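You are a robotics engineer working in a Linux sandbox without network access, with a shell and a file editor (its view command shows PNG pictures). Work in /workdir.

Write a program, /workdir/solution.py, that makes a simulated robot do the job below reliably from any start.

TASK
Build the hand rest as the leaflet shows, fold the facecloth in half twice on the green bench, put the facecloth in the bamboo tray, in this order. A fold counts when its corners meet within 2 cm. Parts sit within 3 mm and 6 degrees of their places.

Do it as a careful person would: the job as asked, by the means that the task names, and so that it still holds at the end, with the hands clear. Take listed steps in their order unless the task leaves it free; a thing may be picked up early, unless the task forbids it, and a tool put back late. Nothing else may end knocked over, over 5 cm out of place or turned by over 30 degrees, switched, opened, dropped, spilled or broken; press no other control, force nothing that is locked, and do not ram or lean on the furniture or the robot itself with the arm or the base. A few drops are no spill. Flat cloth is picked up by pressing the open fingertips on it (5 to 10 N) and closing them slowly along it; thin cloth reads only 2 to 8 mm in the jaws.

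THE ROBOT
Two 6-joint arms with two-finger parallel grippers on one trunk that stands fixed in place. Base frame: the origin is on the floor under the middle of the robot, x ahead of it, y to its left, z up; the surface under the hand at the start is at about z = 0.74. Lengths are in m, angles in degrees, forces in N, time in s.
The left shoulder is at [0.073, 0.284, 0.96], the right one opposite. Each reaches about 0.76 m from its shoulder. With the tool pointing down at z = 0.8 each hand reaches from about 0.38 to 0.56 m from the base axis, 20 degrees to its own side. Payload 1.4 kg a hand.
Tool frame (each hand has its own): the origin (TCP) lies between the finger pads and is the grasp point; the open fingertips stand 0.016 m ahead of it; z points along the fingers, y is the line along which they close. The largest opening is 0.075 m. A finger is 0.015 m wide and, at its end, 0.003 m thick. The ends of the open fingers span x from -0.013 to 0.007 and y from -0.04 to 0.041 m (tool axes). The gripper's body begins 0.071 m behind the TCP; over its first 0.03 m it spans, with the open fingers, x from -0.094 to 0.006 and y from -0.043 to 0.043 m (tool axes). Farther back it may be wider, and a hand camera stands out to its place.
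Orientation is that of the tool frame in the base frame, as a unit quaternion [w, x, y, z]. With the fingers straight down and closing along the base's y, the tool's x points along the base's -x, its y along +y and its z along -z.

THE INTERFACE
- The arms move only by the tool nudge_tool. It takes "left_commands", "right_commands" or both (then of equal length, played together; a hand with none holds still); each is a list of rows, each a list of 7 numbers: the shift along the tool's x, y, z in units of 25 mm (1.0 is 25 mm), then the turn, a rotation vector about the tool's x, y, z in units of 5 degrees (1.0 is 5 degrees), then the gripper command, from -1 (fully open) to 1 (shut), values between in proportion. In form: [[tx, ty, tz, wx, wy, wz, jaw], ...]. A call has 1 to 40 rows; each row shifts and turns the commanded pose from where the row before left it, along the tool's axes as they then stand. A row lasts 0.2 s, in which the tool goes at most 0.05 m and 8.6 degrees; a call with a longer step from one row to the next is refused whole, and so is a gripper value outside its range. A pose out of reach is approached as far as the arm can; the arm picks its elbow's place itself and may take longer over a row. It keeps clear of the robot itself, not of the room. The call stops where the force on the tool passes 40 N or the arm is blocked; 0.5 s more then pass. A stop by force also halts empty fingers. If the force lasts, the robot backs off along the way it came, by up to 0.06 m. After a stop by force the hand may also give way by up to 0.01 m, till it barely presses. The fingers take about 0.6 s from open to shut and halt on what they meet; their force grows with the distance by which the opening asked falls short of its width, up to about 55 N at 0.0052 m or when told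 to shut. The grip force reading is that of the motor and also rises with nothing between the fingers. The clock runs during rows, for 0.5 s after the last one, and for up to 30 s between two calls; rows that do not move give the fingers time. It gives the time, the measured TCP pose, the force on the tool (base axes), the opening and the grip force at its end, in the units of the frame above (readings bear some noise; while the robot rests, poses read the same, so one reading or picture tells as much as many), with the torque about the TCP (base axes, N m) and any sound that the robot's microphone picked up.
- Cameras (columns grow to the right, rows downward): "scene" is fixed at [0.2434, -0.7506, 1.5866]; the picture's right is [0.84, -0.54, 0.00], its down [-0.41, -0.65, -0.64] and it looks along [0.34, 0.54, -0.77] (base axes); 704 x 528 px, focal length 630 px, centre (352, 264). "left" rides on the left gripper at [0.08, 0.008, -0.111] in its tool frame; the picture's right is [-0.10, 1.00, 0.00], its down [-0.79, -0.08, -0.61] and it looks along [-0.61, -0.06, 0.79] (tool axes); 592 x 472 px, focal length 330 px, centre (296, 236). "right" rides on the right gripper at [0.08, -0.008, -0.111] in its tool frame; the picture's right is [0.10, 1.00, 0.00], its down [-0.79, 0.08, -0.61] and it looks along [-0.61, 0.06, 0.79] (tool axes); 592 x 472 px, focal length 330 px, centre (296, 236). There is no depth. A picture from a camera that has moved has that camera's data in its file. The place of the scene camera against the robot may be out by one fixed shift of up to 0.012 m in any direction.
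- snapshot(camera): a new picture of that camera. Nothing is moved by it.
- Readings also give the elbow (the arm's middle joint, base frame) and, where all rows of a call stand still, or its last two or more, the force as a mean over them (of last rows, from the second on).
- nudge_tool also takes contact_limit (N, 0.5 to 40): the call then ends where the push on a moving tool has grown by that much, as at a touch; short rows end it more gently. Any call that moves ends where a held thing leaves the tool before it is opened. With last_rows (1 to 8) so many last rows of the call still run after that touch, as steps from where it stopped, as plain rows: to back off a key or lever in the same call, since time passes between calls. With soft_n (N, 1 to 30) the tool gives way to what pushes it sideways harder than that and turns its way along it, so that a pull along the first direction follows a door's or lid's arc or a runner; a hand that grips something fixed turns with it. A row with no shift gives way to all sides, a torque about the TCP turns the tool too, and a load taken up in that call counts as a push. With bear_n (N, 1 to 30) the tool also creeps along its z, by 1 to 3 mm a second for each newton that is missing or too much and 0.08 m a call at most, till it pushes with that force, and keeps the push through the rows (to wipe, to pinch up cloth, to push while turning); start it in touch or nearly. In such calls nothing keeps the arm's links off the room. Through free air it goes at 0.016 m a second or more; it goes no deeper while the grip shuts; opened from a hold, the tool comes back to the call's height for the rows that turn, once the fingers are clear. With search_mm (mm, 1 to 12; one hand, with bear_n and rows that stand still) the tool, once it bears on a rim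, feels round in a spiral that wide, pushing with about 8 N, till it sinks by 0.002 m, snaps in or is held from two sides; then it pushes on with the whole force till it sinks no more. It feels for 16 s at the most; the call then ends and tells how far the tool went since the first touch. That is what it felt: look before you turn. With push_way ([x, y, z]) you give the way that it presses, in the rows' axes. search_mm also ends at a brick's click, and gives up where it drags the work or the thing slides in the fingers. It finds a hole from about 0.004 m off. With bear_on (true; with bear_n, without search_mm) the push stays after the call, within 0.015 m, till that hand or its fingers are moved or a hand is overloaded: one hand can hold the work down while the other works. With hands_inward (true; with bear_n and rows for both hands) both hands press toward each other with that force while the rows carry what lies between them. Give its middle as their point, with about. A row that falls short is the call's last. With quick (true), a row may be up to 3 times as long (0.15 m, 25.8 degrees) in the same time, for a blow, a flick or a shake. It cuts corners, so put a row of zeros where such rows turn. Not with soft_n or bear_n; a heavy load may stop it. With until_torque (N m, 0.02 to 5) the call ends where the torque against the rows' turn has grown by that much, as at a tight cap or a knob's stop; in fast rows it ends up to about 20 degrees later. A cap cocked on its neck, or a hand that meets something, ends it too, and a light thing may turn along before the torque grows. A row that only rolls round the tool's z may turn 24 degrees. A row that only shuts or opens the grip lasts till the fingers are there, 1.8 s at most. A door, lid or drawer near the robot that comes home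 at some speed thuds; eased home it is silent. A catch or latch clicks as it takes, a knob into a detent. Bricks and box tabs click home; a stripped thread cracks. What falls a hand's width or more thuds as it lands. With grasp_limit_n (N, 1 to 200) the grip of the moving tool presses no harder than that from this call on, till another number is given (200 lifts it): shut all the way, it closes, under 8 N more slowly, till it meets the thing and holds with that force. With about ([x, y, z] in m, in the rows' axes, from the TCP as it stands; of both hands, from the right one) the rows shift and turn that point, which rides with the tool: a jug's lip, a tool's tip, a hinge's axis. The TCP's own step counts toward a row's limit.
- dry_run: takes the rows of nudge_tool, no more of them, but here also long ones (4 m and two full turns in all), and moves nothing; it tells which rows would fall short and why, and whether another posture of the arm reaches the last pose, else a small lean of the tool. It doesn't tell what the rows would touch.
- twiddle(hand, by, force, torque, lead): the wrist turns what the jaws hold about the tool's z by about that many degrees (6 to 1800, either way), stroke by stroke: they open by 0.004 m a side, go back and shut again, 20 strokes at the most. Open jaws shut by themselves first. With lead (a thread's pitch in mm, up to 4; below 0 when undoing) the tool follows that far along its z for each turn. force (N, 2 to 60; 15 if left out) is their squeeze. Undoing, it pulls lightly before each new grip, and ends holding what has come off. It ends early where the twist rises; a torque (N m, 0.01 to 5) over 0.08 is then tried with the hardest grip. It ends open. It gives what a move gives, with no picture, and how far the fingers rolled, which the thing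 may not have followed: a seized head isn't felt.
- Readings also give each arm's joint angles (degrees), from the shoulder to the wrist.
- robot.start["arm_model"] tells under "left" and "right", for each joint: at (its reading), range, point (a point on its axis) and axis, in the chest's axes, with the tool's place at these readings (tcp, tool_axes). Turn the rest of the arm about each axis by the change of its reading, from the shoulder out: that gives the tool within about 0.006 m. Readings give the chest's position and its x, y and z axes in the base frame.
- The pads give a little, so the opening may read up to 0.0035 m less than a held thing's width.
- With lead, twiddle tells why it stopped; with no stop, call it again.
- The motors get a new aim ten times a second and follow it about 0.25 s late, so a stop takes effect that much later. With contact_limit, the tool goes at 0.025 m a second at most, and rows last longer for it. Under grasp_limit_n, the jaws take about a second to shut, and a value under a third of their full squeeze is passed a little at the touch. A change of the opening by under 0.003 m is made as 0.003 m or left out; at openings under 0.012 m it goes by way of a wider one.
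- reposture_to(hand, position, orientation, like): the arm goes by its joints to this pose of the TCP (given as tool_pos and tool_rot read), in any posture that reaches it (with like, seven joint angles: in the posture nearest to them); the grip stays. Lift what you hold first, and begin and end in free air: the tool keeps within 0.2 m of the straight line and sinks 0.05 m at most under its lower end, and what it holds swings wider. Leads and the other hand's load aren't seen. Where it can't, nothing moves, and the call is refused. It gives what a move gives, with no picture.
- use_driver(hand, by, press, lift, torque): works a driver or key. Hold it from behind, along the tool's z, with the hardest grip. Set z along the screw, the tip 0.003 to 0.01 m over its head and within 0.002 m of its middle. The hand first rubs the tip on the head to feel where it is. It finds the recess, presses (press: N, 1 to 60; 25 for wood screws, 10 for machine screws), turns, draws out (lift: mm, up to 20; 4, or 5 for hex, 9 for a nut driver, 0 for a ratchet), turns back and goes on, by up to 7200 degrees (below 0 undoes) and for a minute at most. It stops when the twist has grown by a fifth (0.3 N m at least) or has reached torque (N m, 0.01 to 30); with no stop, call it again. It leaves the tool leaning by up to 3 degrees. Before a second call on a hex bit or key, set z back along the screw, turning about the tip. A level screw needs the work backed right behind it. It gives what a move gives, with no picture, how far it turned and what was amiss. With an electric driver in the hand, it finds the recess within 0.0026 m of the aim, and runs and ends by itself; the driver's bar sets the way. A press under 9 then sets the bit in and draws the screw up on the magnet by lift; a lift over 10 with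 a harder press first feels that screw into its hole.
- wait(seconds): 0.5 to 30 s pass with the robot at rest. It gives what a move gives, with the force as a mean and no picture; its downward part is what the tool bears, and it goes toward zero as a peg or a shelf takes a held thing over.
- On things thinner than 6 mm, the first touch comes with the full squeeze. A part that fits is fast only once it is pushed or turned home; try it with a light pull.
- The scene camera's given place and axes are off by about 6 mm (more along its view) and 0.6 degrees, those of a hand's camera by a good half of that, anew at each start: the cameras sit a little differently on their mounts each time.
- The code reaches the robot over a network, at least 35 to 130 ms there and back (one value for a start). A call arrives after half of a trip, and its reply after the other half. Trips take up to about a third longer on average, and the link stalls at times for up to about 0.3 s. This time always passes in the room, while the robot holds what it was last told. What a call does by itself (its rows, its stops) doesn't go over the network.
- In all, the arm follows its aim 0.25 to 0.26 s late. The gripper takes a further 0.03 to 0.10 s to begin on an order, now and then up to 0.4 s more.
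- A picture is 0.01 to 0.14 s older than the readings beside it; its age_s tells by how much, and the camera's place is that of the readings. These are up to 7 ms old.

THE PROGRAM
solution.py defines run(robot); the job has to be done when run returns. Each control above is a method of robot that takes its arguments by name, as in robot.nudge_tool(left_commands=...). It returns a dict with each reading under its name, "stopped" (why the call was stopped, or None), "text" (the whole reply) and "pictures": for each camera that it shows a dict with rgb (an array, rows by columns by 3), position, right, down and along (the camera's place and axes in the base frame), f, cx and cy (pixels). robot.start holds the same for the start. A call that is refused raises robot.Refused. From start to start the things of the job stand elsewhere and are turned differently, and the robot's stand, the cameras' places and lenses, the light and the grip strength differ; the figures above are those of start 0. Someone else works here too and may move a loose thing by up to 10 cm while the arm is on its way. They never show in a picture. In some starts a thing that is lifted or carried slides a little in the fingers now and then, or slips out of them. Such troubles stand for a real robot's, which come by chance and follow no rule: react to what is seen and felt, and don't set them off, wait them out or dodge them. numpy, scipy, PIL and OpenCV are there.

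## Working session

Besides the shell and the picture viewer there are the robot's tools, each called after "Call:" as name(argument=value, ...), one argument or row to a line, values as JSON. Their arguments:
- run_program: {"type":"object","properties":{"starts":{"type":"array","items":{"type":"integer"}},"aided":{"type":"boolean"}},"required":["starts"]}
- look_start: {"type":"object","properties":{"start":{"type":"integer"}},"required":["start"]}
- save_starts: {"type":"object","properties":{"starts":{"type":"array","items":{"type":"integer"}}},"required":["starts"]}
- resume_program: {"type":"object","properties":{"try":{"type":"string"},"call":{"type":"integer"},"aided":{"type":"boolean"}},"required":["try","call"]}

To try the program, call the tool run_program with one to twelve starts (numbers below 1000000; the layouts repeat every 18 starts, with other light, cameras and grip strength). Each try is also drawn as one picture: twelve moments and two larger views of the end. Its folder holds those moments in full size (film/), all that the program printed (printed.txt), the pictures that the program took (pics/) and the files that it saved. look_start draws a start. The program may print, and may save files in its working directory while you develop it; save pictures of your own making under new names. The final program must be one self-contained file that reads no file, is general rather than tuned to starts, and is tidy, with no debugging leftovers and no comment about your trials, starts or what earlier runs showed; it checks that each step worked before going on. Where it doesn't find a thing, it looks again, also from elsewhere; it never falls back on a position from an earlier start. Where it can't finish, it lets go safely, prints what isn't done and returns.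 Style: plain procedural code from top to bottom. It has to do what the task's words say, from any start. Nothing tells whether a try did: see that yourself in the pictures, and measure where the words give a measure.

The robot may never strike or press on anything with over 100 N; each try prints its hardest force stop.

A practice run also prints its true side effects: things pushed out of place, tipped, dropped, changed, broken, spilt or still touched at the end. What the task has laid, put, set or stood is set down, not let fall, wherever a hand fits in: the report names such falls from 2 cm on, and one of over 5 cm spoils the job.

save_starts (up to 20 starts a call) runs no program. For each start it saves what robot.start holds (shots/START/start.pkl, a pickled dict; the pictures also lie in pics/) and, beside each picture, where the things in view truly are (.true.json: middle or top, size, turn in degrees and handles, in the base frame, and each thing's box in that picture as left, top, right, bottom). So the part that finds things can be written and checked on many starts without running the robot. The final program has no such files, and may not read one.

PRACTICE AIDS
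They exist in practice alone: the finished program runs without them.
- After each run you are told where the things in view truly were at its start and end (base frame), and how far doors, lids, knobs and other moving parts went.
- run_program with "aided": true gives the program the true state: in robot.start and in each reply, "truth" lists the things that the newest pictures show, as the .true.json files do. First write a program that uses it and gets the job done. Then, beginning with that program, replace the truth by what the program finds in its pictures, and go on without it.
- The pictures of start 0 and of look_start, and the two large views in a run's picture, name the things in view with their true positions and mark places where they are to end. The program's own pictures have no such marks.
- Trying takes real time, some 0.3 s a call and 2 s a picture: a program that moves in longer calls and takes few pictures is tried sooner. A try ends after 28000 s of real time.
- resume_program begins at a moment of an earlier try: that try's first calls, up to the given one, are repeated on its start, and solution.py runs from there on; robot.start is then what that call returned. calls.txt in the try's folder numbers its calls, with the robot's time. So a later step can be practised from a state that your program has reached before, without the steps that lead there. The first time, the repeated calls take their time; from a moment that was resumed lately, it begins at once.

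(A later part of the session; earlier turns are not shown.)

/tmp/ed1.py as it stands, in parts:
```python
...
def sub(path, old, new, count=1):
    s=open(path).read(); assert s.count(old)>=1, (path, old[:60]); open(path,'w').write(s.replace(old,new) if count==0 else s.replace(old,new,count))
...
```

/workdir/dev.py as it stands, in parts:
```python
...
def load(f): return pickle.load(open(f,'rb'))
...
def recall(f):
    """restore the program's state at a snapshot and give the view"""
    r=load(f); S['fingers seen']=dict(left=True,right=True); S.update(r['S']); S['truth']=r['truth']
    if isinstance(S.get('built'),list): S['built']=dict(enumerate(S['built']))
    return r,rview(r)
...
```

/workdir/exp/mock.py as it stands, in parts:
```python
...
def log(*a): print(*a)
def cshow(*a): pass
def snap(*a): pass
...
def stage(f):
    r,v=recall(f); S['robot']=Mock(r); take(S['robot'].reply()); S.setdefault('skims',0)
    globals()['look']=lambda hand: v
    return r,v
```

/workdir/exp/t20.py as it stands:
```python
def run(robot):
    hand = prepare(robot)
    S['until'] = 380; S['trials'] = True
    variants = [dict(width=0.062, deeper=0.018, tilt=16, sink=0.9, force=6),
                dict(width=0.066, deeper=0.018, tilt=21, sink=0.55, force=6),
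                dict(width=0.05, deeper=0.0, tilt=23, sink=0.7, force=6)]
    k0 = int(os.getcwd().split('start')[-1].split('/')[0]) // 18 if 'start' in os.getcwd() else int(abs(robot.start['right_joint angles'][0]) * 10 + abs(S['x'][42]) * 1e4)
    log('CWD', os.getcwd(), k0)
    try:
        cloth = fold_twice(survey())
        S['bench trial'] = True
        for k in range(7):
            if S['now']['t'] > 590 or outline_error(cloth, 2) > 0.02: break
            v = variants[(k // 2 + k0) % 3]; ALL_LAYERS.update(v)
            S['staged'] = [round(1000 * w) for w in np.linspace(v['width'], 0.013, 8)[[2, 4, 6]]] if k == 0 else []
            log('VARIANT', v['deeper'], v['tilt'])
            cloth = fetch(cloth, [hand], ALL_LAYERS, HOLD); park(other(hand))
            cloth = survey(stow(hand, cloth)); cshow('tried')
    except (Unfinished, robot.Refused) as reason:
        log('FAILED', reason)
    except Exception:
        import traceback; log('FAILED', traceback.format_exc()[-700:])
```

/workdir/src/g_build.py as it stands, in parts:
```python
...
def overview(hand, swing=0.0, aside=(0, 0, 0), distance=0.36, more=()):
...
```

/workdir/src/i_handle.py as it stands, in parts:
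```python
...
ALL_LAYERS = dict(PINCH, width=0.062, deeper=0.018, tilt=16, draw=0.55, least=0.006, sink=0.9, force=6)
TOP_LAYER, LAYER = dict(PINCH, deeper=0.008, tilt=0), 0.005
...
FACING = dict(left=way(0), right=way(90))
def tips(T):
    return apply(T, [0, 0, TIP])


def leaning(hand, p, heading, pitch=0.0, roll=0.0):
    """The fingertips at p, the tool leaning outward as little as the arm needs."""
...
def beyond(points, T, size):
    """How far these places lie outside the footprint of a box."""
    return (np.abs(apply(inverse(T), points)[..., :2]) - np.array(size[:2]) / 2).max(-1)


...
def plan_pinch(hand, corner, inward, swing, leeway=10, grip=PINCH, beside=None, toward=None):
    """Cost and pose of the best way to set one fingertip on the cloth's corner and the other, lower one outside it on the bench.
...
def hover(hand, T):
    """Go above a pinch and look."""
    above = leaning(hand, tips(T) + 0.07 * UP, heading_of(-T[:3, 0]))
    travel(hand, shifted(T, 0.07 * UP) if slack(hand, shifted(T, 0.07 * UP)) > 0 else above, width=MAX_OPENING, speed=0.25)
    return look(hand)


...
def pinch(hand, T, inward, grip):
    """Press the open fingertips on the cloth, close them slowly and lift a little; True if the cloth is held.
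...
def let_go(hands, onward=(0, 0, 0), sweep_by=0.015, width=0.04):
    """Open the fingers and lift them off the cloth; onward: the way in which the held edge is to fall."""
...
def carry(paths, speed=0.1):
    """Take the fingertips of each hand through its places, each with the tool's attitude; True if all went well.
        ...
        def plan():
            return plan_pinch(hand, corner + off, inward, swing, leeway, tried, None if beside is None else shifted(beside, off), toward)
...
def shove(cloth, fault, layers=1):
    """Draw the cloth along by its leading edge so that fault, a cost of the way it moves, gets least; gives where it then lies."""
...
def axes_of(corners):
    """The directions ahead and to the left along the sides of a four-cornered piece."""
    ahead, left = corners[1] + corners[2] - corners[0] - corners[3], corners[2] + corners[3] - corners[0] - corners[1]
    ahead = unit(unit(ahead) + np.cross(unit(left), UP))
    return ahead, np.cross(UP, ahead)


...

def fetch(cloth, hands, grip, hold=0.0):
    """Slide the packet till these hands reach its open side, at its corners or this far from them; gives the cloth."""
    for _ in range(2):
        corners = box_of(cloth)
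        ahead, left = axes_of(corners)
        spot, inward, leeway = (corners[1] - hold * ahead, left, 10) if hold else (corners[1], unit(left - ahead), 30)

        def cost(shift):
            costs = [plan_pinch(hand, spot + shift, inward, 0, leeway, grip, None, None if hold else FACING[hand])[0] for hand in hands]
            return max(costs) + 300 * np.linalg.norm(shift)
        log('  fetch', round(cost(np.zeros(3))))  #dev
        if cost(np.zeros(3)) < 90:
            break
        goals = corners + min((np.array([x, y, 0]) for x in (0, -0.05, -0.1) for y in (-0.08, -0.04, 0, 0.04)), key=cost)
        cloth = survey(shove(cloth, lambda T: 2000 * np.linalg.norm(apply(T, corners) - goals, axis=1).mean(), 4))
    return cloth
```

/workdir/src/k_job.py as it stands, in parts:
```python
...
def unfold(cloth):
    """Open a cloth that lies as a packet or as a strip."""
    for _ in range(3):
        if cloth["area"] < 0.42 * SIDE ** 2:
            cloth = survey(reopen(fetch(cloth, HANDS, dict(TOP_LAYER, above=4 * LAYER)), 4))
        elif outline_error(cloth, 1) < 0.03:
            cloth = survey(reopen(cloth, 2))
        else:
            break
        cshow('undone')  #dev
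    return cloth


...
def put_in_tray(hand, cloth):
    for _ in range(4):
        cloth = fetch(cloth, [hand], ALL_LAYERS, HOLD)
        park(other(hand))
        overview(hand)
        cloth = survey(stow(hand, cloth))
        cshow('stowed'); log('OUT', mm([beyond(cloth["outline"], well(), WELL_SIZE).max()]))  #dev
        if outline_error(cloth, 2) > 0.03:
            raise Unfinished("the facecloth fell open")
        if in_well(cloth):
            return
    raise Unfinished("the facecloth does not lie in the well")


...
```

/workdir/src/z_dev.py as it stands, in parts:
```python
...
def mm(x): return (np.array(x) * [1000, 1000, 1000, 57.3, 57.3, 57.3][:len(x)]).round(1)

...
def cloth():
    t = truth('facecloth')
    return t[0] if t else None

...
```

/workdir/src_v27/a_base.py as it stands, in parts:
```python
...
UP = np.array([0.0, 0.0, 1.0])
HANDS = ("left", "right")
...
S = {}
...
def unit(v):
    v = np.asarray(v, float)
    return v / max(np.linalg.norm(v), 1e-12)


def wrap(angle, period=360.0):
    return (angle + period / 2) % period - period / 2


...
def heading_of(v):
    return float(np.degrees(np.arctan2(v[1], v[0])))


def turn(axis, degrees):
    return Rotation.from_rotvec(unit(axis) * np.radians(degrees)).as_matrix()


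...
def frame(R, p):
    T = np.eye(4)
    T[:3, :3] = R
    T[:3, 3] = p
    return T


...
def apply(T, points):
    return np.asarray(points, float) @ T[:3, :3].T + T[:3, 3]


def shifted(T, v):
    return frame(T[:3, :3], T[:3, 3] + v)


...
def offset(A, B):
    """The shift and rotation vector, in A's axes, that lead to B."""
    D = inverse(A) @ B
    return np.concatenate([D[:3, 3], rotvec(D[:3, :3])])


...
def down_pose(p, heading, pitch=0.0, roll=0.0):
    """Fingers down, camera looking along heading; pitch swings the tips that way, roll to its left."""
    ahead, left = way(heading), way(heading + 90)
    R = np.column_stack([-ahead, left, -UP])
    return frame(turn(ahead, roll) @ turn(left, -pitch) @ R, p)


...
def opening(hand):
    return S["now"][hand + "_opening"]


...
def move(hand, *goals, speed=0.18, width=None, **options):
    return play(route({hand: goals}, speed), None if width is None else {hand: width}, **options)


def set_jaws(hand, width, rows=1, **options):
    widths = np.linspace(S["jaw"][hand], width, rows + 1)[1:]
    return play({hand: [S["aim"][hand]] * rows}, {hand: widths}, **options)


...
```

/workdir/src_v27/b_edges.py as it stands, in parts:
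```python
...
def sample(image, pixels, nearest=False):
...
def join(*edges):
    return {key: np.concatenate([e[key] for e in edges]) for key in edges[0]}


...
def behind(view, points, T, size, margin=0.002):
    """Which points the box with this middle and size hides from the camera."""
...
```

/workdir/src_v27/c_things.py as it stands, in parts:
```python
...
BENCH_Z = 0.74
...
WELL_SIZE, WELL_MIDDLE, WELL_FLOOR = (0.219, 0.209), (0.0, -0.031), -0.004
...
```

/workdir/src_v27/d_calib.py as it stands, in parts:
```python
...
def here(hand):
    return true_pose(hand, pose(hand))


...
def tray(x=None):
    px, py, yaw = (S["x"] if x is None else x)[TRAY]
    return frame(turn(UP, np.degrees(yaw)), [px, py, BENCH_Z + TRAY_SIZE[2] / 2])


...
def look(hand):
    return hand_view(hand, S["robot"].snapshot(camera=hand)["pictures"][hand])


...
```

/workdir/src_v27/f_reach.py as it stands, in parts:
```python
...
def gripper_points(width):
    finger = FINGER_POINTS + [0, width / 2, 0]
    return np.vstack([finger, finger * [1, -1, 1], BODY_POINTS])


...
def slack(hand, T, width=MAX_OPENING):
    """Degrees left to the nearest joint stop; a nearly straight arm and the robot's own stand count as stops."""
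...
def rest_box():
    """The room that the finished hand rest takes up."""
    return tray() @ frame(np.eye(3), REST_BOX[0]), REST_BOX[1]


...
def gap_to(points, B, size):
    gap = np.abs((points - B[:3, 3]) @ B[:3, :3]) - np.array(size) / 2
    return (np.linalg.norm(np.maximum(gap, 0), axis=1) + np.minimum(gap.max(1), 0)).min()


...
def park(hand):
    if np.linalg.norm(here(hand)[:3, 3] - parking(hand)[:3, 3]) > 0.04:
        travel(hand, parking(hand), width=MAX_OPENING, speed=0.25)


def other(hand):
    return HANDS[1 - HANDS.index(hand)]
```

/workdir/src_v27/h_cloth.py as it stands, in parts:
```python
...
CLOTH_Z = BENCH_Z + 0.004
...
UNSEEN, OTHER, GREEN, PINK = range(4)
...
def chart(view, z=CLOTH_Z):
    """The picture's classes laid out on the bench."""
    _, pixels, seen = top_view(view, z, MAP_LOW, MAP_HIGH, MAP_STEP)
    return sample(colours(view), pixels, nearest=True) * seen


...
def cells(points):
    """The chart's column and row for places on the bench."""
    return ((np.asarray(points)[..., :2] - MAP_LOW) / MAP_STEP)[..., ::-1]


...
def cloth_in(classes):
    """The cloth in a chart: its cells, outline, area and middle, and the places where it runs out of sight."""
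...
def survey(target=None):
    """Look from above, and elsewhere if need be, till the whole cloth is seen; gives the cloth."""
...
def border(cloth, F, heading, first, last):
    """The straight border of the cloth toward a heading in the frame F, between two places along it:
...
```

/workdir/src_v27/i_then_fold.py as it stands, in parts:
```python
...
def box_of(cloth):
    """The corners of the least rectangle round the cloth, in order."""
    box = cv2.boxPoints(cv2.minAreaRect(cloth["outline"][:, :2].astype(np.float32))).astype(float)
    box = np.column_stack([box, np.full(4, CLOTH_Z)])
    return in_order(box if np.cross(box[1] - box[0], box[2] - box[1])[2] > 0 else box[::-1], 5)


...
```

```bash
cd /workdir; cat > src/j_stow.py <<'E'


# ---------------------------------------------------------------- the folded cloth into the tray

# The packet is held at its open side, this far from its far edge. Its path: how far before the end and how high the hold is.
HOLD = 0.036
STOW_PATH = ((0.17, 0.21), (0.17, 0.175), (0.15, 0.145), (0.115, 0.113), (0.075, 0.077), (0.032, 0.04), (0, 0.014))


def well():
    return tray() @ frame(np.eye(3), [*WELL_MIDDLE, WELL_FLOOR])


def plan_hold(hand, corners, hold=None):
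    """Cost and pose of the pinch at the packet's open side, and the tool's pitch in it."""
    ahead, left = axes_of(corners)
    cost, T = plan_pinch(hand, corners[1] - HOLD * ahead if hold is None else hold, left, 0, 0, ALL_LAYERS, toward=ahead)
    return cost, T, np.degrees(np.arcsin(T[:3, 2] @ ahead))


def stops_for(G, pitch, roll):
    """The way on and the stops that lay the hanging packet at G."""
    onward = G[:3, :3] @ unit([0.16 - HOLD, -0.11, 0])
    return onward, [(apply(G, [0.078 - HOLD, -0.049 + ALL_LAYERS["deeper"], z]) - s * onward, heading_of(G[:3, 0]), pitch, roll) for s, z in STOW_PATH]


def plan_stow(hand, pitch):
    """The best of the four ways for the packet to lie in the well, with the tool standing to it much as it did in the pinch:
    cost, the way on and the stops."""
    plans = []
    for quarter in range(0, 360, 90):
        G = well() @ frame(turn(UP, quarter), 0)
        for attitude in ((share * pitch, roll) for share in (1, 0.5, 0) for roll in (15, 0, -15)):
            onward, stops = stops_for(G, *attitude)
            poses = [leaning(hand, *stop) for stop in stops[1::2] + stops[-1:]]
            flaps = np.array([p + s * G[:3, 0] - 0.09 * UP for p, *_ in stops[:4] for s in (-0.1, -0.05, 0.05, 0.1)])
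            cost = np.degrees(np.linalg.norm(offset(poses[-1], down_pose(stops[-1][0], stops[-1][1], pitch, 15))[3:]))
            cost += 1500 * max(0, 0.015 - gap_to(flaps, *rest_box())) + 15 * max(0, 5 - min(slack(hand, T) for T in poses))
            cost += 3 * max(0, *[abs(wrap(heading - heading_of(p - S["arm"][hand]["base"]))) - 105 for p, heading, *_ in stops])
            poses.append(shifted(poses[-1], -0.02 * G[:3, 1]))
            cost += 3000 * max(0, 0.018 - min(gap_to(apply(T, gripper_points(0.04)), *rest_box()) for T in poses))
            plans.append((cost, onward, stops))
    log('  stow', hand, [round(min(p[0] for p in plans[k:k + 9])) for k in (0, 9, 18, 27)], np.round(min(plans, key=lambda plan: plan[0])[2][0][1:]), round(pitch))  #dev
    return min(plans, key=lambda plan: plan[0])


def find_hold(view, F):
    """Where the picture shows the place on the packet's open side at which it is to be held; F: a frame at its far right corner.
    The far edge is seen by its upper layers."""
    low, high = cloth_in(chart(view)), cloth_in(chart(view, CLOTH_Z + 3 * LAYER))
    side, far = low and border(low, F, -90, -0.075, -0.02), high and border(high, F, 0, 0.02, 0.08)
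    log('  hold', side and mm(side[:1]), side and round(side[1]), far and mm(far[:1]), far and round(far[1]))  #dev
    if not side:
        return None
    at = (far[0] - 0.04 * np.tan(np.radians(far[1])) if far else 0) - HOLD
    return apply(F, [at, at * np.tan(np.radians(side[1])) - side[0], 0])


def take_packet(hand, corners):
    """Pinch all layers at the packet's open side and lift it a little; gives the tool's pitch, or None if a layer stays behind."""
    ahead, left = axes_of(corners)
    hold = find_hold(hover(hand, plan_hold(hand, corners)[1]), frame(turn(UP, heading_of(ahead)), corners[1]))
    cost, T, pitch = plan_hold(hand, corners, hold)
    log('  seize', hand, round(min(cost, 999)), round(pitch))  #dev
    if hold is None or cost > 130:
        return None
    held = pinch(hand, T, left, ALL_LAYERS)
    cshow('pinched'); snap(hand, 'pinched')  #dev
    low, edge = S["aim"][hand], hold + np.outer(np.linspace(-0.015, 0.02, 9), ahead)
    if held:
        carry({hand: [(tips(here(hand)) + 0.015 * left + 0.055 * UP, heading_of(ahead), pitch, 15)]}, 0.06)
        under_it = sample(chart(look(hand)), cells(np.vstack([edge + 0.01 * left, edge + 0.02 * left])), nearest=True)
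        log('  UNDER', ''.join(map(str, under_it)), opening(hand)); c = cshow('raised')  #dev
        if c and S.get('bench trial'): under_it = np.array([PINK * (min(p[2] for p in c['own_corners']) < 0.755)])  #dev
        if opening(hand) > ALL_LAYERS["least"] and (under_it == PINK).mean() < 0.3:
            return pitch
        move(hand, low, speed=0.06)
    let_go([hand], -left, 0.0)
    return None


def stow(hand, cloth):
    """Lift the packet, take it over and lay it out in the well; gives where it then lies."""
    corners = box_of(cloth)
    ahead, left = axes_of(corners)
    park(other(hand))
    pitch = take_packet(hand, corners)
    if pitch is None:
        return cloth["middle"]
    _, onward, stops = plan_stow(hand, pitch)
    if S.get('bench trial'): onward, stops = stops_for(frame(turn(UP, heading_of(ahead)), corners.mean(0) - 0.005 * ahead), pitch, 15)  #dev
    start, (end, heading, *attitude), base = tips(here(hand)), stops[0], S["arm"][hand]["base"]
    top = (start + 0.04 * (left - ahead)) * [1, 1, 0] + (BENCH_Z + 0.22) * UP
    top = top - max(0, np.linalg.norm((top - base)[:2]) - 0.5) * unit((top - base) * [1, 1, 0])
    over_rest = beyond(np.linspace(top, end, 20), *rest_box()).min() < 0.07
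    first, last = [wrap(heading_of(ahead) - heading_of(top - base)), pitch, 15], [wrap(heading - heading_of(end - base)), *attitude]
    path = [(start + (top - start) * s, heading_of(ahead), pitch, 15) for s in (0.33, 0.67, 1.0)]
    for p, (swing, *lean) in zip(np.linspace(top, end, 7), np.linspace(first, last, 7)):
        p[2] = BENCH_Z + 0.3 if over_rest else p[2]
        path.append((p, heading_of(p - base) + swing, *lean))
    carry({hand: path}, 0.1)
    log('  lifted', opening(hand), over_rest); cshow('hang')  #dev
    carry({hand: stops}, 0.07)
    log('  laid', opening(hand), mm(tips(here(hand)) - stops[-1][0])); cshow('laid'); snap(hand, 'held')  #dev
    let_go([hand], onward, 0.0)
    if S.get('bench trial'): return corners.mean(0)  #dev
    return well()[:3, 3]


def stowing_cost(hand, cloth):
    cost, _, pitch = plan_hold(hand, box_of(cloth))
    return cost + plan_stow(hand, pitch)[0]
E
cat > exp/s7.py <<'E'
exec(open('/workdir/exp/mock.py').read())
import time
for s,f in sorted(load('exp/packets.pkl').items()):
    r,v=recall(f); cl=cloth_in(chart(v)); co=box_of(cl); t=time.time()
    print(s,'corner',co[1][:2].round(2),'well',well()[:2,3].round(2),round(heading_of(well()[:3,0])),'rest',rest_box()[0][:2,3].round(2))
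    print('   ',[round(stowing_cost(h,cl)) for h in HANDS],round(time.time()-t,1))
E
python exp/s7.py 2>&1 | cut -c1-170
```

```text
0 corner [ 0.61 -0.03] well [ 0.47 -0.37] 153 rest [ 0.4 -0.5]
  stow left [2150, 674, 1261, 790] [-117.   20.   15.] 40
  stow right [262, 44, 30, 68] [-27.  25. -15.] 25
    [1890, 55] 0.9
1 corner [0.56 0.19] well [ 0.45 -0.21] 21 rest [ 0.4  -0.08]
  stow left [52, 364, 119, 206] [21. 10. 15.] 10
  stow right [0, 47, 300, 95] [21. 40. 15.] 40
    [63, 597] 0.6
2 corner [0.63 0.06] well [ 0.52 -0.27] 86 rest [ 0.38 -0.26]
  stow left [257, 1369, 155, 605] [-94.  20.   0.] 40
  stow right [8, 285, 38, 90] [86. 40. 15.] 40
    [240, 49] 0.8
3 corner [ 0.59 -0.02] well [ 0.46 -0.22] 172 rest [ 0.44 -0.36]
  stow left [159, 2, 40, 237] [-98.  40.  15.] 40
  stow right [255, 30, 30, 66] [-98.  20.  15.] 20
    [197, 50] 0.6
4 corner [0.58 0.15] well [ 0.36 -0.26] 6 rest [ 0.34 -0.12]
  stow left [47, 337, 134, 178] [ 6. 10. 15.] 20
  stow right [0, 32, 288, 95] [ 6. 40. 15.] 40
    [71, 247] 0.6
5 corner [0.54 0.23] well [ 0.41 -0.28] -27 rest [ 0.48 -0.15]
  stow left [67, 253, 504, 130] [-27.   5.   0.] 5
  stow right [0, 0, 225, 156] [63. 40. 15.] 40
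    [73, 711] 0.7
6 corner [0.56 0.08] well [ 0.45 -0.44] 73 rest [ 0.31 -0.4 ]
  stow left [1406, 2941, 1463, 2134] [ 73.   0. -15.] 20
  stow right [10, 291, 30, 71] [73. 30. 15.] 30
    [1427, 41] 1.0
7 corner [ 0.58 -0.02] well [ 0.37 -0.22] -133 rest [ 0.47 -0.32]
  stow left [0, 10, 85, 305] [-133.   40.   15.] 40
  stow right [173, 0, 30, 186] [-43.  20.  15.] 20
    [41, 21] 0.5
8 corner [0.58 0.09] well [ 0.36 -0.18] -98 rest [ 0.5 -0.2]
  stow left [0, 29, 179, 158] [-98.  20.  15.] 20
  stow right [77, 0, 30, 287] [-8. 35. 15.] 35
    [21, 36] 0.5
9 corner [0.59 0.01] well [ 0.4  -0.28] -162 rest [ 0.44 -0.41]
  stow left [51, 14, 58, 349] [-72.  40.  15.] 40
  stow right [264, 0, 30, 129] [-72.  30.  15.] 30
    [55, 31] 0.7
10 corner [ 0.6  -0.05] well [ 0.45 -0.19] 164 rest [ 0.41 -0.33]
  stow left [165, 0, 28, 204] [-106.   40.   15.] 40
  stow right [212, 78, 30, 66] [-16.  20. -15.] 20
    [242, 51] 0.5
11 corner [0.54 0.14] well [ 0.35 -0.27] 67 rest [ 0.22 -0.22]
  stow left [153, 214, 125, 195] [-113.    5.  -15.] 5
  stow right [0, 233, 92, 95] [67. 40. 15.] 40
    [130, 476] 0.6
12 corner [ 0.63 -0.01] well [ 0.54 -0.32] 0 rest [ 0.54 -0.18]
  stow left [1331, 910, 2175, 856] [-90.  40.  15.] 40
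  stow right [0, 22, 296, 79] [ 0. 35. 15.] 35
    [897, 36] 0.9
13 corner [ 0.55 -0.02] well [ 0.3  -0.43] -77 rest [ 0.43 -0.4 ]
  stow left [758, 710, 1932, 1373] [ 13.  18. -15.] 35
  stow right [0, 15, 186, 193] [-77.  10.  15.] 10
    [746, 11] 0.9
14 corner [0.58 0.01] well [ 0.49 -0.18] 174 rest [ 0.48 -0.32]
  stow left [142, 2, 37, 222] [-96.  35.  15.] 35
  stow right [241, 56, 30, 68] [ -6.  25. -15.] 25
    [38, 56] 0.6
15 corner [0.55 0.2 ] well [ 0.31 -0.27] -153 rest [ 0.37 -0.4 ]
  stow left [2, 24, 48, 351] [-153.   25.   15.] 25
  stow right [237, 8, 50, 200] [-63.  40.  15.] 40
    [28, 583] 0.7
16 corner [0.58 0.  ] well [ 0.49 -0.34] -2 rest [ 0.49 -0.19]
  stow left [1078, 695, 1878, 614] [-92.  35.  15.] 35
  stow right [0, 8, 309, 66] [-2. 20. 15.] 20
    [649, 21] 0.8
```

```bash
cd /workdir; cat > /tmp/e3.py <<'E'
exec(open('/tmp/ed1.py').read())
p='src/i_handle.py'
s=open(p).read()
s=s[:s.index('def fetch(')]+'''def peeling_cost(corners):
    ahead, left = axes_of(corners)
    return max(plan_pinch(hand, corners[1], unit(left - ahead), 0, 30, dict(TOP_LAYER, above=4 * LAYER), None, FACING[hand])[0] for hand in HANDS)


def fetch(cloth, cost_of, bearable):
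    """Slide the packet till the cost of working on it, which goes by its corners, is bearable; gives the cloth."""
    for _ in range(2):
        corners = box_of(cloth)
        log('  fetch', round(cost_of(corners)))  #dev
        if cost_of(corners) < bearable:
            break
        shifts = [np.array([x, y, 0]) for x in (0, -0.05, -0.1) for y in (-0.08, -0.04, 0, 0.04)]
        goals = corners + min(shifts, key=lambda shift: cost_of(corners + shift) + 300 * np.linalg.norm(shift))
        cloth = survey(shove(cloth, lambda T: 2000 * np.linalg.norm(apply(T, corners) - goals, axis=1).mean(), 4))
    return cloth
'''
open(p,'w').write(s)
sub('src/j_stow.py','''def stowing_cost(hand, cloth):
    cost, _, pitch = plan_hold(hand, box_of(cloth))
    return cost + plan_stow(hand, pitch)[0]
''','''def stowing_cost(corners, hands=HANDS):
    """How awkward it is for the better of these hands to take the packet to the well."""
    holds = {hand: plan_hold(hand, corners) for hand in hands}
    return min(cost + plan_stow(hand, pitch)[0] + 15 * (hand == "left") for hand, (cost, _, pitch) in holds.items())
''')
sub('src/j_stow.py','''def stow(hand, cloth):
    """Lift the packet, take it over and lay it out in the well; gives where it then lies."""
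    corners = box_of(cloth)
    ahead, left = axes_of(corners)
''','''def stow(cloth):
    """Lift the packet, take it over and lay it out in the well; gives where it then lies."""
    corners = box_of(cloth)
    (ahead, left), hand = axes_of(corners), min(HANDS, key=lambda hand: stowing_cost(corners, [hand]))
''')
sub('src/k_job.py','fetch(cloth, HANDS, dict(TOP_LAYER, above=4 * LAYER))','fetch(cloth, peeling_cost, 90)')
sub('src/k_job.py','''        cloth = fetch(cloth, [hand], ALL_LAYERS, HOLD)
        park(other(hand))
        overview(hand)
        cloth = survey(stow(hand, cloth))
''','''        park(other(hand))
        overview(hand)
        cloth = survey(stow(fetch(cloth, stowing_cost, 160)))
''')
sub('exp/t20.py','''            cloth = fetch(cloth, [hand], ALL_LAYERS, HOLD); park(other(hand))
            cloth = survey(stow(hand, cloth)); cshow('tried')
''','''            cloth = survey(stow(cloth)); cshow('tried')
''')
E
python /tmp/e3.py; ./build.sh exp/t20.py; cat > exp/s5.py <<'E'
exec(open('/workdir/exp/mock.py').read())
ALL_LAYERS['least']=0.001
for s in (150,145):
    d=f'/workdir/runs/041_start{s}'
    t0=[float(l[1:7]) for l in open(d+'/log.txt') if 'VARIANT' in l][0]
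    fs=sorted(glob.glob(d+'/snap_*'))
    sv=[f for f in fs if f.endswith('survey.pkl') and load(f)['now']['t']<=t0+0.1][-1]
    r,v=stage(sv); cl=cloth_in(chart(v))
    globals()['sample0']=sample
    _tp=take_packet
    def tp(h,c):
        _tp(h,c); S['jaw'][h]=0; set_jaws(h,0.0); return 20.0
    take_packet=tp
    print(stow(cl), S['robot'].least, S['robot'].t); take_packet=_tp
E
python exp/s5.py 2>&1 | grep -v stage | cut -c1-150
```

```text
  stow left [1406, 2941, 1463, 2134] [ 73.   0. -15.] 20
  stow right [10, 291, 30, 71] [73. 30. 15.] 30
  hold [-1.1] -1 [-11.6] 0
  seize right 31 30
  touched right [ -0.1  -0.1 -30. ] 8.0
  shut right [ -1.5  23.6 -38.8] [0, 0, np.float64(8.0)] 0.0035
  UNDER 333333333333333333 0.0035
  stow right [8, 292, 30, 66] [73. 20. 15.] 20
  lifted 0.0035 True
  laid 0.0035 [-0. -0. -0.]
[ 0.4498 -0.437   0.747 ] 5.220539759225673 55.09999999999999
  stow left [52, 364, 119, 206] [21. 10. 15.] 10
  stow right [0, 47, 300, 95] [21. 40. 15.] 40
  hold [-1.2] -4 [-16.5] -4
  seize left 6 5
  touched left [ -0.3   0.1 -30.1] 8.0
  shut left [ -5.3  23.2 -42. ] [0, 0, np.float64(8.0)] 0.0035
  UNDER 333333333333333333 0.0035
  stow left [50, 365, 127, 198] [21. 10. 15.] 20
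  lifted 0.0035 True
  laid 0.0035 [ 0. -0.  0.]
[ 0.4487 -0.2079  0.747 ] 6.251069392656079 47.29999999999999
```

Call:
run_program(
  starts=[168,186,175,193,176,194,170,188,178,196,169,163],
  aided=true,
)

```text
start 168: the program ran to its end; ended at 593 s after 339 calls; force stops 0; side effects: none; picture: runs/042_start168/film.png
truly, at the start (base frame, m): walnut bridge middle [0.391, -0.43, 0.756], turned 73.0 degrees; brass leg middle [0.51, -0.52, 0.782], turned -108.0 degrees; brass leg middle [0.537, -0.435, 0.782], turned -108.0 degrees; wrist cushion middle [0.447, -0.508, 0.759], turned 70.0 degrees; wrist cushion middle [0.482, -0.399, 0.759], turned 74.0 degrees; facecloth middle [0.456, 0.2, 0.755], its own corners [[0.395, 0.234, 0.743], [0.362, 0.113, 0.755], [0.58, 0.188, 0.743], [0.479, 0.362, 0.746]], 48% lying open; green bench top [0.528, -0.053, 0.74], turned -90.0 degrees; bamboo tray top [0.444, -0.447, 0.747], turned 72.0 degrees; bamboo tray middle [0.415, -0.437, 0.751], turned 72.0 degrees
truly, at the end (base frame, m): walnut bridge middle [0.391, -0.43, 0.756], turned 73.0 degrees; brass leg middle [0.51, -0.52, 0.782], turned -108.0 degrees; brass leg middle [0.537, -0.435, 0.782], turned -108.0 degrees; wrist cushion middle [0.447, -0.508, 0.759], turned 70.0 degrees; wrist cushion middle [0.482, -0.399, 0.759], turned 74.0 degrees; facecloth middle [0.446, 0.135, 0.755], its own corners [[0.507, 0.084, 0.75], [0.524, 0.085, 0.785], [0.533, 0.101, 0.781], [0.531, 0.097, 0.751]], 26% lying open; bamboo tray top [0.444, -0.447, 0.747], turned 72.0 degrees; bamboo tray middle [0.415, -0.437, 0.751], turned 72.0 degrees

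start 186: the program ran to its end; ended at 609 s after 350 calls; force stops 0; side effects: none; picture: runs/042_start186/film.png
truly, at the start (base frame, m): walnut bridge middle [0.391, -0.43, 0.756], turned 73.0 degrees; brass leg middle [0.51, -0.521, 0.782], turned -108.0 degrees; brass leg middle [0.537, -0.435, 0.782], turned -108.0 degrees; wrist cushion middle [0.447, -0.508, 0.759], turned 70.0 degrees; wrist cushion middle [0.481, -0.399, 0.759], turned 74.0 degrees; facecloth middle [0.457, 0.2, 0.755], its own corners [[0.395, 0.234, 0.743], [0.362, 0.113, 0.755], [0.58, 0.188, 0.743], [0.479, 0.362, 0.746]], 48% lying open; green bench top [0.527, -0.053, 0.74], turned -90.0 degrees; bamboo tray top [0.444, -0.447, 0.747], turned 72.0 degrees; bamboo tray middle [0.415, -0.438, 0.751], turned 72.0 degrees
truly, at the end (base frame, m): walnut bridge middle [0.391, -0.43, 0.756], turned 73.0 degrees; brass leg middle [0.51, -0.521, 0.782], turned -108.0 degrees; brass leg middle [0.537, -0.435, 0.782], turned -108.0 degrees; wrist cushion middle [0.447, -0.508, 0.759], turned 70.0 degrees; wrist cushion middle [0.481, -0.399, 0.759], turned 74.0 degrees; facecloth middle [0.479, 0.13, 0.756], its own corners [[0.553, 0.114, 0.743], [0.566, 0.123, 0.783], [0.581, 0.127, 0.755], [0.571, 0.123, 0.747]], 26% lying open; green bench top [0.527, -0.053, 0.74], turned -90.0 degrees; bamboo tray top [0.444, -0.447, 0.747], turned 72.0 degrees; bamboo tray middle [0.415, -0.438, 0.751], turned 72.0 degrees

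start 175: the program ran to its end; ended at 555 s after 291 calls; force stops 0; side effects: none; picture: runs/042_start175/film.png
truly, at the start (base frame, m): walnut bridge middle [0.369, -0.414, 0.756], turned -75.0 degrees; brass leg middle [0.221, -0.399, 0.782], turned 104.0 degrees; brass leg middle [0.242, -0.486, 0.782], turned 104.0 degrees; wrist cushion middle [0.281, -0.377, 0.759], turned -78.0 degrees; wrist cushion middle [0.308, -0.487, 0.759], turned -74.0 degrees; facecloth middle [0.428, 0.211, 0.756], its own corners [[0.361, 0.252, 0.743], [0.33, 0.128, 0.755], [0.55, 0.196, 0.743], [0.456, 0.372, 0.746]], 48% lying open; green bench top [0.527, -0.003, 0.74], turned -90.0 degrees; bamboo tray top [0.315, -0.427, 0.747], turned -76.0 degrees; bamboo tray middle [0.345, -0.42, 0.751], turned -76.0 degrees; hand rest leaflet middle [0.699, -0.157, 0.873], turned -106.0 degrees
truly, at the end (base frame, m): walnut bridge middle [0.369, -0.414, 0.756], turned -75.0 degrees; brass leg middle [0.221, -0.399, 0.782], turned 104.0 degrees; brass leg middle [0.242, -0.486, 0.782], turned 104.0 degrees; wrist cushion middle [0.281, -0.377, 0.759], turned -78.0 degrees; wrist cushion middle [0.308, -0.487, 0.759], turned -74.0 degrees; facecloth middle [0.43, 0.072, 0.747], its own corners [[0.29, -0.006, 0.743], [0.308, -0.027, 0.751], [0.584, 0.026, 0.753], [0.578, 0.026, 0.744]], 52% lying open; green bench top [0.527, -0.003, 0.74], turned -90.0 degrees; bamboo tray top [0.315, -0.427, 0.747], turned -76.0 degrees; bamboo tray middle [0.345, -0.42, 0.751], turned -76.0 degrees

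start 193: the program ran to its end; ended at 631 s after 358 calls; force stops 0; side effects: none; picture: runs/042_start193/film.png
truly, at the start (base frame, m): walnut bridge middle [0.369, -0.414, 0.756], turned -75.0 degrees; brass leg middle [0.221, -0.399, 0.782], turned 104.0 degrees; brass leg middle [0.242, -0.486, 0.782], turned 104.0 degrees; wrist cushion middle [0.281, -0.377, 0.759], turned -78.0 degrees; wrist cushion middle [0.308, -0.487, 0.759], turned -74.0 degrees; facecloth middle [0.428, 0.211, 0.756], its own corners [[0.361, 0.252, 0.743], [0.33, 0.128, 0.755], [0.55, 0.196, 0.743], [0.456, 0.372, 0.746]], 48% lying open; green bench top [0.527, -0.003, 0.74], turned -90.0 degrees; bamboo tray top [0.315, -0.427, 0.747], turned -76.0 degrees; bamboo tray middle [0.345, -0.42, 0.751], turned -76.0 degrees
truly, at the end (base frame, m): walnut bridge middle [0.369, -0.414, 0.756], turned -75.0 degrees; brass leg middle [0.221, -0.399, 0.782], turned 104.0 degrees; brass leg middle [0.242, -0.486, 0.782], turned 104.0 degrees; wrist cushion middle [0.281, -0.377, 0.759], turned -78.0 degrees; wrist cushion middle [0.308, -0.487, 0.759], turned -74.0 degrees; facecloth middle [0.514, 0.038, 0.754], its own corners [[0.604, 0.009, 0.75], [0.599, -0.013, 0.752], [0.593, -0.021, 0.752], [0.592, 0.01, 0.743]], 27% lying open; green bench top [0.527, -0.003, 0.74], turned -90.0 degrees; bamboo tray top [0.315, -0.427, 0.747], turned -76.0 degrees; bamboo tray middle [0.345, -0.42, 0.751], turned -76.0 degrees

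start 176: the program ran to its end; ended at 520 s after 330 calls; force stops 0; side effects: none; picture: runs/042_start176/film.png
truly, at the start (base frame, m): walnut bridge middle [0.494, -0.233, 0.756], turned 174.0 degrees; brass leg middle [0.559, -0.098, 0.782], turned -7.0 degrees; brass leg middle [0.47, -0.088, 0.782], turned -7.0 degrees; wrist cushion middle [0.559, -0.163, 0.759], turned 171.0 degrees; wrist cushion middle [0.446, -0.15, 0.759], turned 175.0 degrees; facecloth middle [0.527, 0.176, 0.755], its own corners [[0.461, 0.195, 0.743], [0.442, 0.087, 0.752], [0.649, 0.195, 0.743], [0.52, 0.343, 0.745]], 48% lying open; green bench top [0.627, -0.003, 0.74], turned -90.0 degrees; bamboo tray top [0.5, -0.177, 0.747], turned 173.0 degrees; bamboo tray middle [0.497, -0.208, 0.751], turned 173.0 degrees
truly, at the end (base frame, m): walnut bridge middle [0.494, -0.233, 0.756], turned 174.0 degrees; brass leg middle [0.559, -0.098, 0.782], turned -7.0 degrees; brass leg middle [0.47, -0.088, 0.782], turned -7.0 degrees; wrist cushion middle [0.559, -0.163, 0.759], turned 171.0 degrees; wrist cushion middle [0.446, -0.15, 0.759], turned 175.0 degrees; facecloth middle [0.492, 0.038, 0.752], its own corners [[0.577, 0.001, 0.75], [0.593, 0.026, 0.754], [0.585, 0.029, 0.748], [0.582, 0.026, 0.743]], 29% lying open; green bench top [0.627, -0.003, 0.74], turned -90.0 degrees; bamboo tray top [0.5, -0.177, 0.747], turned 173.0 degrees; bamboo tray middle [0.497, -0.208, 0.751], turned 173.0 degrees

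start 194: the program ran to its end; ended at 611 s after 379 calls; force stops 0; side effects: none; picture: runs/042_start194/film.png
truly, at the start (base frame, m): walnut bridge middle [0.494, -0.232, 0.756], turned 175.0 degrees; brass leg middle [0.559, -0.098, 0.782], turned -6.0 degrees; brass leg middle [0.47, -0.088, 0.782], turned -6.0 degrees; wrist cushion middle [0.559, -0.162, 0.759], turned 172.0 degrees; wrist cushion middle [0.446, -0.15, 0.759], turned 176.0 degrees; facecloth middle [0.527, 0.176, 0.755], its own corners [[0.461, 0.195, 0.743], [0.442, 0.087, 0.752], [0.649, 0.195, 0.743], [0.519, 0.343, 0.745]], 48% lying open; green bench top [0.628, -0.003, 0.74], turned -90.0 degrees; bamboo tray top [0.5, -0.177, 0.747], turned 174.0 degrees; bamboo tray middle [0.497, -0.207, 0.751], turned 174.0 degrees
truly, at the end (base frame, m): walnut bridge middle [0.494, -0.232, 0.756], turned 175.0 degrees; brass leg middle [0.559, -0.098, 0.782], turned -7.0 degrees; brass leg middle [0.47, -0.088, 0.782], turned -6.0 degrees; wrist cushion middle [0.559, -0.162, 0.759], turned 172.0 degrees; wrist cushion middle [0.446, -0.15, 0.759], turned 176.0 degrees; facecloth middle [0.502, 0.026, 0.757], its own corners [[0.602, 0.028, 0.752], [0.594, 0.012, 0.777], [0.582, -0.009, 0.743], [0.598, 0.035, 0.747]], 25% lying open; green bench top [0.628, -0.003, 0.74], turned -90.0 degrees; bamboo tray top [0.5, -0.177, 0.747], turned 174.0 degrees; bamboo tray middle [0.497, -0.207, 0.751], turned 174.0 degrees

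start 170: the program ran to its end; ended at 640 s after 398 calls; force stops 0; side effects: none; picture: runs/042_start170/film.png
truly, at the start (base frame, m): walnut bridge middle [0.418, -0.187, 0.756], turned -96.0 degrees; brass leg middle [0.284, -0.12, 0.782], turned 83.0 degrees; brass leg middle [0.273, -0.209, 0.782], turned 83.0 degrees; wrist cushion middle [0.348, -0.121, 0.759], turned -99.0 degrees; wrist cushion middle [0.334, -0.234, 0.759], turned -95.0 degrees; facecloth middle [0.488, 0.209, 0.756], its own corners [[0.442, 0.292, 0.743], [0.362, 0.186, 0.757], [0.592, 0.112, 0.743], [0.598, 0.328, 0.746]], 47% lying open; green bench top [0.577, 0.047, 0.74], turned -90.0 degrees; bamboo tray top [0.362, -0.18, 0.747], turned -97.0 degrees; bamboo tray middle [0.393, -0.184, 0.751], turned -97.0 degrees
truly, at the end (base frame, m): walnut bridge middle [0.418, -0.187, 0.756], turned -96.0 degrees; brass leg middle [0.284, -0.12, 0.782], turned 83.0 degrees; brass leg middle [0.273, -0.209, 0.782], turned 83.0 degrees; wrist cushion middle [0.348, -0.121, 0.759], turned -99.0 degrees; wrist cushion middle [0.334, -0.234, 0.759], turned -95.0 degrees; facecloth middle [0.441, 0.108, 0.758], its own corners [[0.529, 0.08, 0.747], [0.54, 0.093, 0.757], [0.532, 0.084, 0.781], [0.515, 0.076, 0.748]], 24% lying open; green bench top [0.577, 0.047, 0.74], turned -90.0 degrees; bamboo tray top [0.362, -0.18, 0.747], turned -97.0 degrees; bamboo tray middle [0.393, -0.184, 0.751], turned -97.0 degrees

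start 188: the program ran to its end; ended at 493 s after 270 calls; force stops 0; side effects: none; picture: runs/042_start188/film.png
truly, at the start (base frame, m): walnut bridge middle [0.418, -0.187, 0.756], turned -96.0 degrees; brass leg middle [0.284, -0.12, 0.782], turned 83.0 degrees; brass leg middle [0.273, -0.209, 0.782], turned 83.0 degrees; wrist cushion middle [0.348, -0.121, 0.759], turned -99.0 degrees; wrist cushion middle [0.334, -0.234, 0.759], turned -95.0 degrees; facecloth middle [0.488, 0.209, 0.756], its own corners [[0.442, 0.292, 0.743], [0.362, 0.186, 0.757], [0.592, 0.112, 0.743], [0.598, 0.328, 0.746]], 47% lying open; green bench top [0.577, 0.047, 0.74], turned -90.0 degrees; bamboo tray top [0.362, -0.18, 0.747], turned -97.0 degrees; bamboo tray middle [0.393, -0.184, 0.751], turned -97.0 degrees
truly, at the end (base frame, m): walnut bridge middle [0.418, -0.187, 0.756], turned -96.0 degrees; wrist cushion middle [0.334, -0.234, 0.759], turned -95.0 degrees; facecloth middle [0.463, 0.212, 0.746], its own corners [[0.408, 0.325, 0.743], [0.624, 0.264, 0.744], [0.572, 0.042, 0.743], [0.287, 0.123, 0.744]], 82% lying open; green bench top [0.577, 0.047, 0.74], turned -90.0 degrees; bamboo tray middle [0.393, -0.184, 0.751], turned -97.0 degrees

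start 178: the program ran to its end; ended at 608 s after 365 calls; force stops 0; side effects: none; picture: runs/042_start178/film.png
truly, at the start (base frame, m): walnut bridge middle [0.487, -0.28, 0.756], turned 0.0 degrees; brass leg middle [0.434, -0.42, 0.782], turned 179.0 degrees; brass leg middle [0.524, -0.422, 0.782], turned 179.0 degrees; wrist cushion middle [0.429, -0.355, 0.759], turned -3.0 degrees; wrist cushion middle [0.543, -0.358, 0.759], turned 1.0 degrees; facecloth middle [0.58, 0.101, 0.755], its own corners [[0.522, 0.155, 0.743], [0.469, 0.035, 0.752], [0.7, 0.062, 0.743], [0.654, 0.25, 0.746]], 48% lying open; green bench top [0.578, -0.053, 0.74], turned -90.0 degrees; bamboo tray top [0.486, -0.336, 0.747], turned -1.0 degrees; bamboo tray middle [0.487, -0.305, 0.751], turned -1.0 degrees
truly, at the end (base frame, m): walnut bridge middle [0.487, -0.28, 0.756], turned 0.0 degrees; brass leg middle [0.434, -0.42, 0.782], turned 179.0 degrees; brass leg middle [0.524, -0.422, 0.782], turned 179.0 degrees; wrist cushion middle [0.429, -0.355, 0.759], turned -3.0 degrees; wrist cushion middle [0.543, -0.358, 0.759], turned 1.0 degrees; facecloth middle [0.46, 0.101, 0.757], its own corners [[0.542, 0.072, 0.745], [0.549, 0.058, 0.745], [0.541, 0.057, 0.759], [0.543, 0.101, 0.743]], 26% lying open; green bench top [0.578, -0.053, 0.74], turned -90.0 degrees; bamboo tray top [0.486, -0.336, 0.747], turned -1.0 degrees; bamboo tray middle [0.487, -0.305, 0.751], turned -1.0 degrees

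start 196: the program ran to its end; ended at 625 s after 393 calls; force stops 1, the hardest at 40 N; side effects: none; picture: runs/042_start196/film.png
truly, at the start (base frame, m): walnut bridge middle [0.487, -0.28, 0.756], turned 0.0 degrees; brass leg middle [0.434, -0.42, 0.782], turned 179.0 degrees; brass leg middle [0.524, -0.422, 0.782], turned 179.0 degrees; wrist cushion middle [0.429, -0.356, 0.759], turned -3.0 degrees; wrist cushion middle [0.542, -0.358, 0.759], turned 1.0 degrees; facecloth middle [0.58, 0.101, 0.755], its own corners [[0.522, 0.155, 0.743], [0.469, 0.034, 0.752], [0.7, 0.062, 0.743], [0.654, 0.25, 0.746]], 48% lying open; green bench top [0.577, -0.053, 0.74], turned -90.0 degrees; bamboo tray top [0.486, -0.336, 0.747], turned -1.0 degrees; bamboo tray middle [0.487, -0.305, 0.751], turned -1.0 degrees
truly, at the end (base frame, m): walnut bridge middle [0.487, -0.28, 0.756], turned 0.0 degrees; brass leg middle [0.434, -0.42, 0.782], turned 179.0 degrees; brass leg middle [0.524, -0.422, 0.782], turned 179.0 degrees; wrist cushion middle [0.429, -0.356, 0.759], turned -3.0 degrees; wrist cushion middle [0.542, -0.358, 0.759], turned 1.0 degrees; facecloth middle [0.47, 0.06, 0.752], its own corners [[0.558, 0.103, 0.747], [0.567, 0.103, 0.753], [0.559, 0.037, 0.75], [0.558, 0.09, 0.743]], 29% lying open; green bench top [0.577, -0.053, 0.74], turned -90.0 degrees; bamboo tray top [0.486, -0.336, 0.747], turned -1.0 degrees; bamboo tray middle [0.487, -0.305, 0.751], turned -1.0 degrees

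start 169: the program ran to its end; ended at 603 s after 361 calls; force stops 0; side effects: none; picture: runs/042_start169/film.png
truly, at the start (base frame, m): walnut bridge middle [0.403, -0.263, 0.756], turned -132.0 degrees; brass leg middle [0.334, -0.13, 0.782], turned 47.0 degrees; brass leg middle [0.273, -0.196, 0.782], turned 47.0 degrees; wrist cushion middle [0.386, -0.169, 0.759], turned -135.0 degrees; wrist cushion middle [0.308, -0.252, 0.759], turned -131.0 degrees; facecloth middle [0.491, 0.147, 0.755], its own corners [[0.393, 0.201, 0.743], [0.39, 0.068, 0.754], [0.618, 0.127, 0.743], [0.521, 0.304, 0.745]], 50% lying open; green bench top [0.527, -0.053, 0.74], turned -90.0 degrees; bamboo tray top [0.362, -0.225, 0.747], turned -133.0 degrees; bamboo tray middle [0.384, -0.246, 0.751], turned -133.0 degrees; hand rest leaflet middle [0.725, -0.24, 0.873], turned -88.0 degrees
truly, at the end (base frame, m): walnut bridge middle [0.403, -0.263, 0.756], turned -132.0 degrees; brass leg middle [0.334, -0.13, 0.782], turned 47.0 degrees; brass leg middle [0.273, -0.196, 0.782], turned 47.0 degrees; wrist cushion middle [0.386, -0.169, 0.759], turned -135.0 degrees; wrist cushion middle [0.308, -0.252, 0.759], turned -131.0 degrees; facecloth middle [0.466, 0.065, 0.752], its own corners [[0.56, 0.025, 0.757], [0.563, 0.027, 0.743], [0.559, 0.053, 0.748], [0.548, 0.034, 0.743]], 27% lying open; green bench top [0.527, -0.053, 0.74], turned -90.0 degrees; bamboo tray top [0.362, -0.225, 0.747], turned -133.0 degrees; bamboo tray middle [0.384, -0.246, 0.751], turned -133.0 degrees
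truly, parts that move: light switch rocker turns from -7 (shut) to 7 (open) degrees: 7 at the start, 7 to 7 on the way, 7 at the end

start 163: the program ran to its end; ended at 608 s after 336 calls; force stops 0; side effects: none; picture: runs/042_start163/film.png
truly, at the start (base frame, m): walnut bridge middle [0.42, -0.159, 0.756], turned 22.0 degrees; brass leg middle [0.424, -0.308, 0.782], turned -159.0 degrees; brass leg middle [0.508, -0.276, 0.782], turned -159.0 degrees; wrist cushion middle [0.394, -0.251, 0.759], turned 19.0 degrees; wrist cushion middle [0.501, -0.21, 0.759], turned 23.0 degrees; facecloth middle [0.492, 0.268, 0.756], its own corners [[0.464, 0.291, 0.743], [0.378, 0.243, 0.75], [0.595, 0.234, 0.743], [0.546, 0.402, 0.745]], 43% lying open; green bench top [0.527, 0.047, 0.74], turned -90.0 degrees; bamboo tray top [0.44, -0.211, 0.747], turned 21.0 degrees; bamboo tray middle [0.429, -0.182, 0.751], turned 21.0 degrees
truly, at the end (base frame, m): walnut bridge middle [0.42, -0.159, 0.756], turned 22.0 degrees; brass leg middle [0.424, -0.308, 0.782], turned -159.0 degrees; brass leg middle [0.508, -0.276, 0.782], turned -159.0 degrees; wrist cushion middle [0.394, -0.251, 0.759], turned 19.0 degrees; wrist cushion middle [0.501, -0.21, 0.759], turned 23.0 degrees; facecloth middle [0.42, 0.247, 0.752], its own corners [[0.492, 0.183, 0.743], [0.481, 0.185, 0.766], [0.5, 0.19, 0.755], [0.497, 0.183, 0.749]], 27% lying open; green bench top [0.527, 0.047, 0.74], turned -90.0 degrees; bamboo tray middle [0.429, -0.182, 0.751], turned 21.0 degrees
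```

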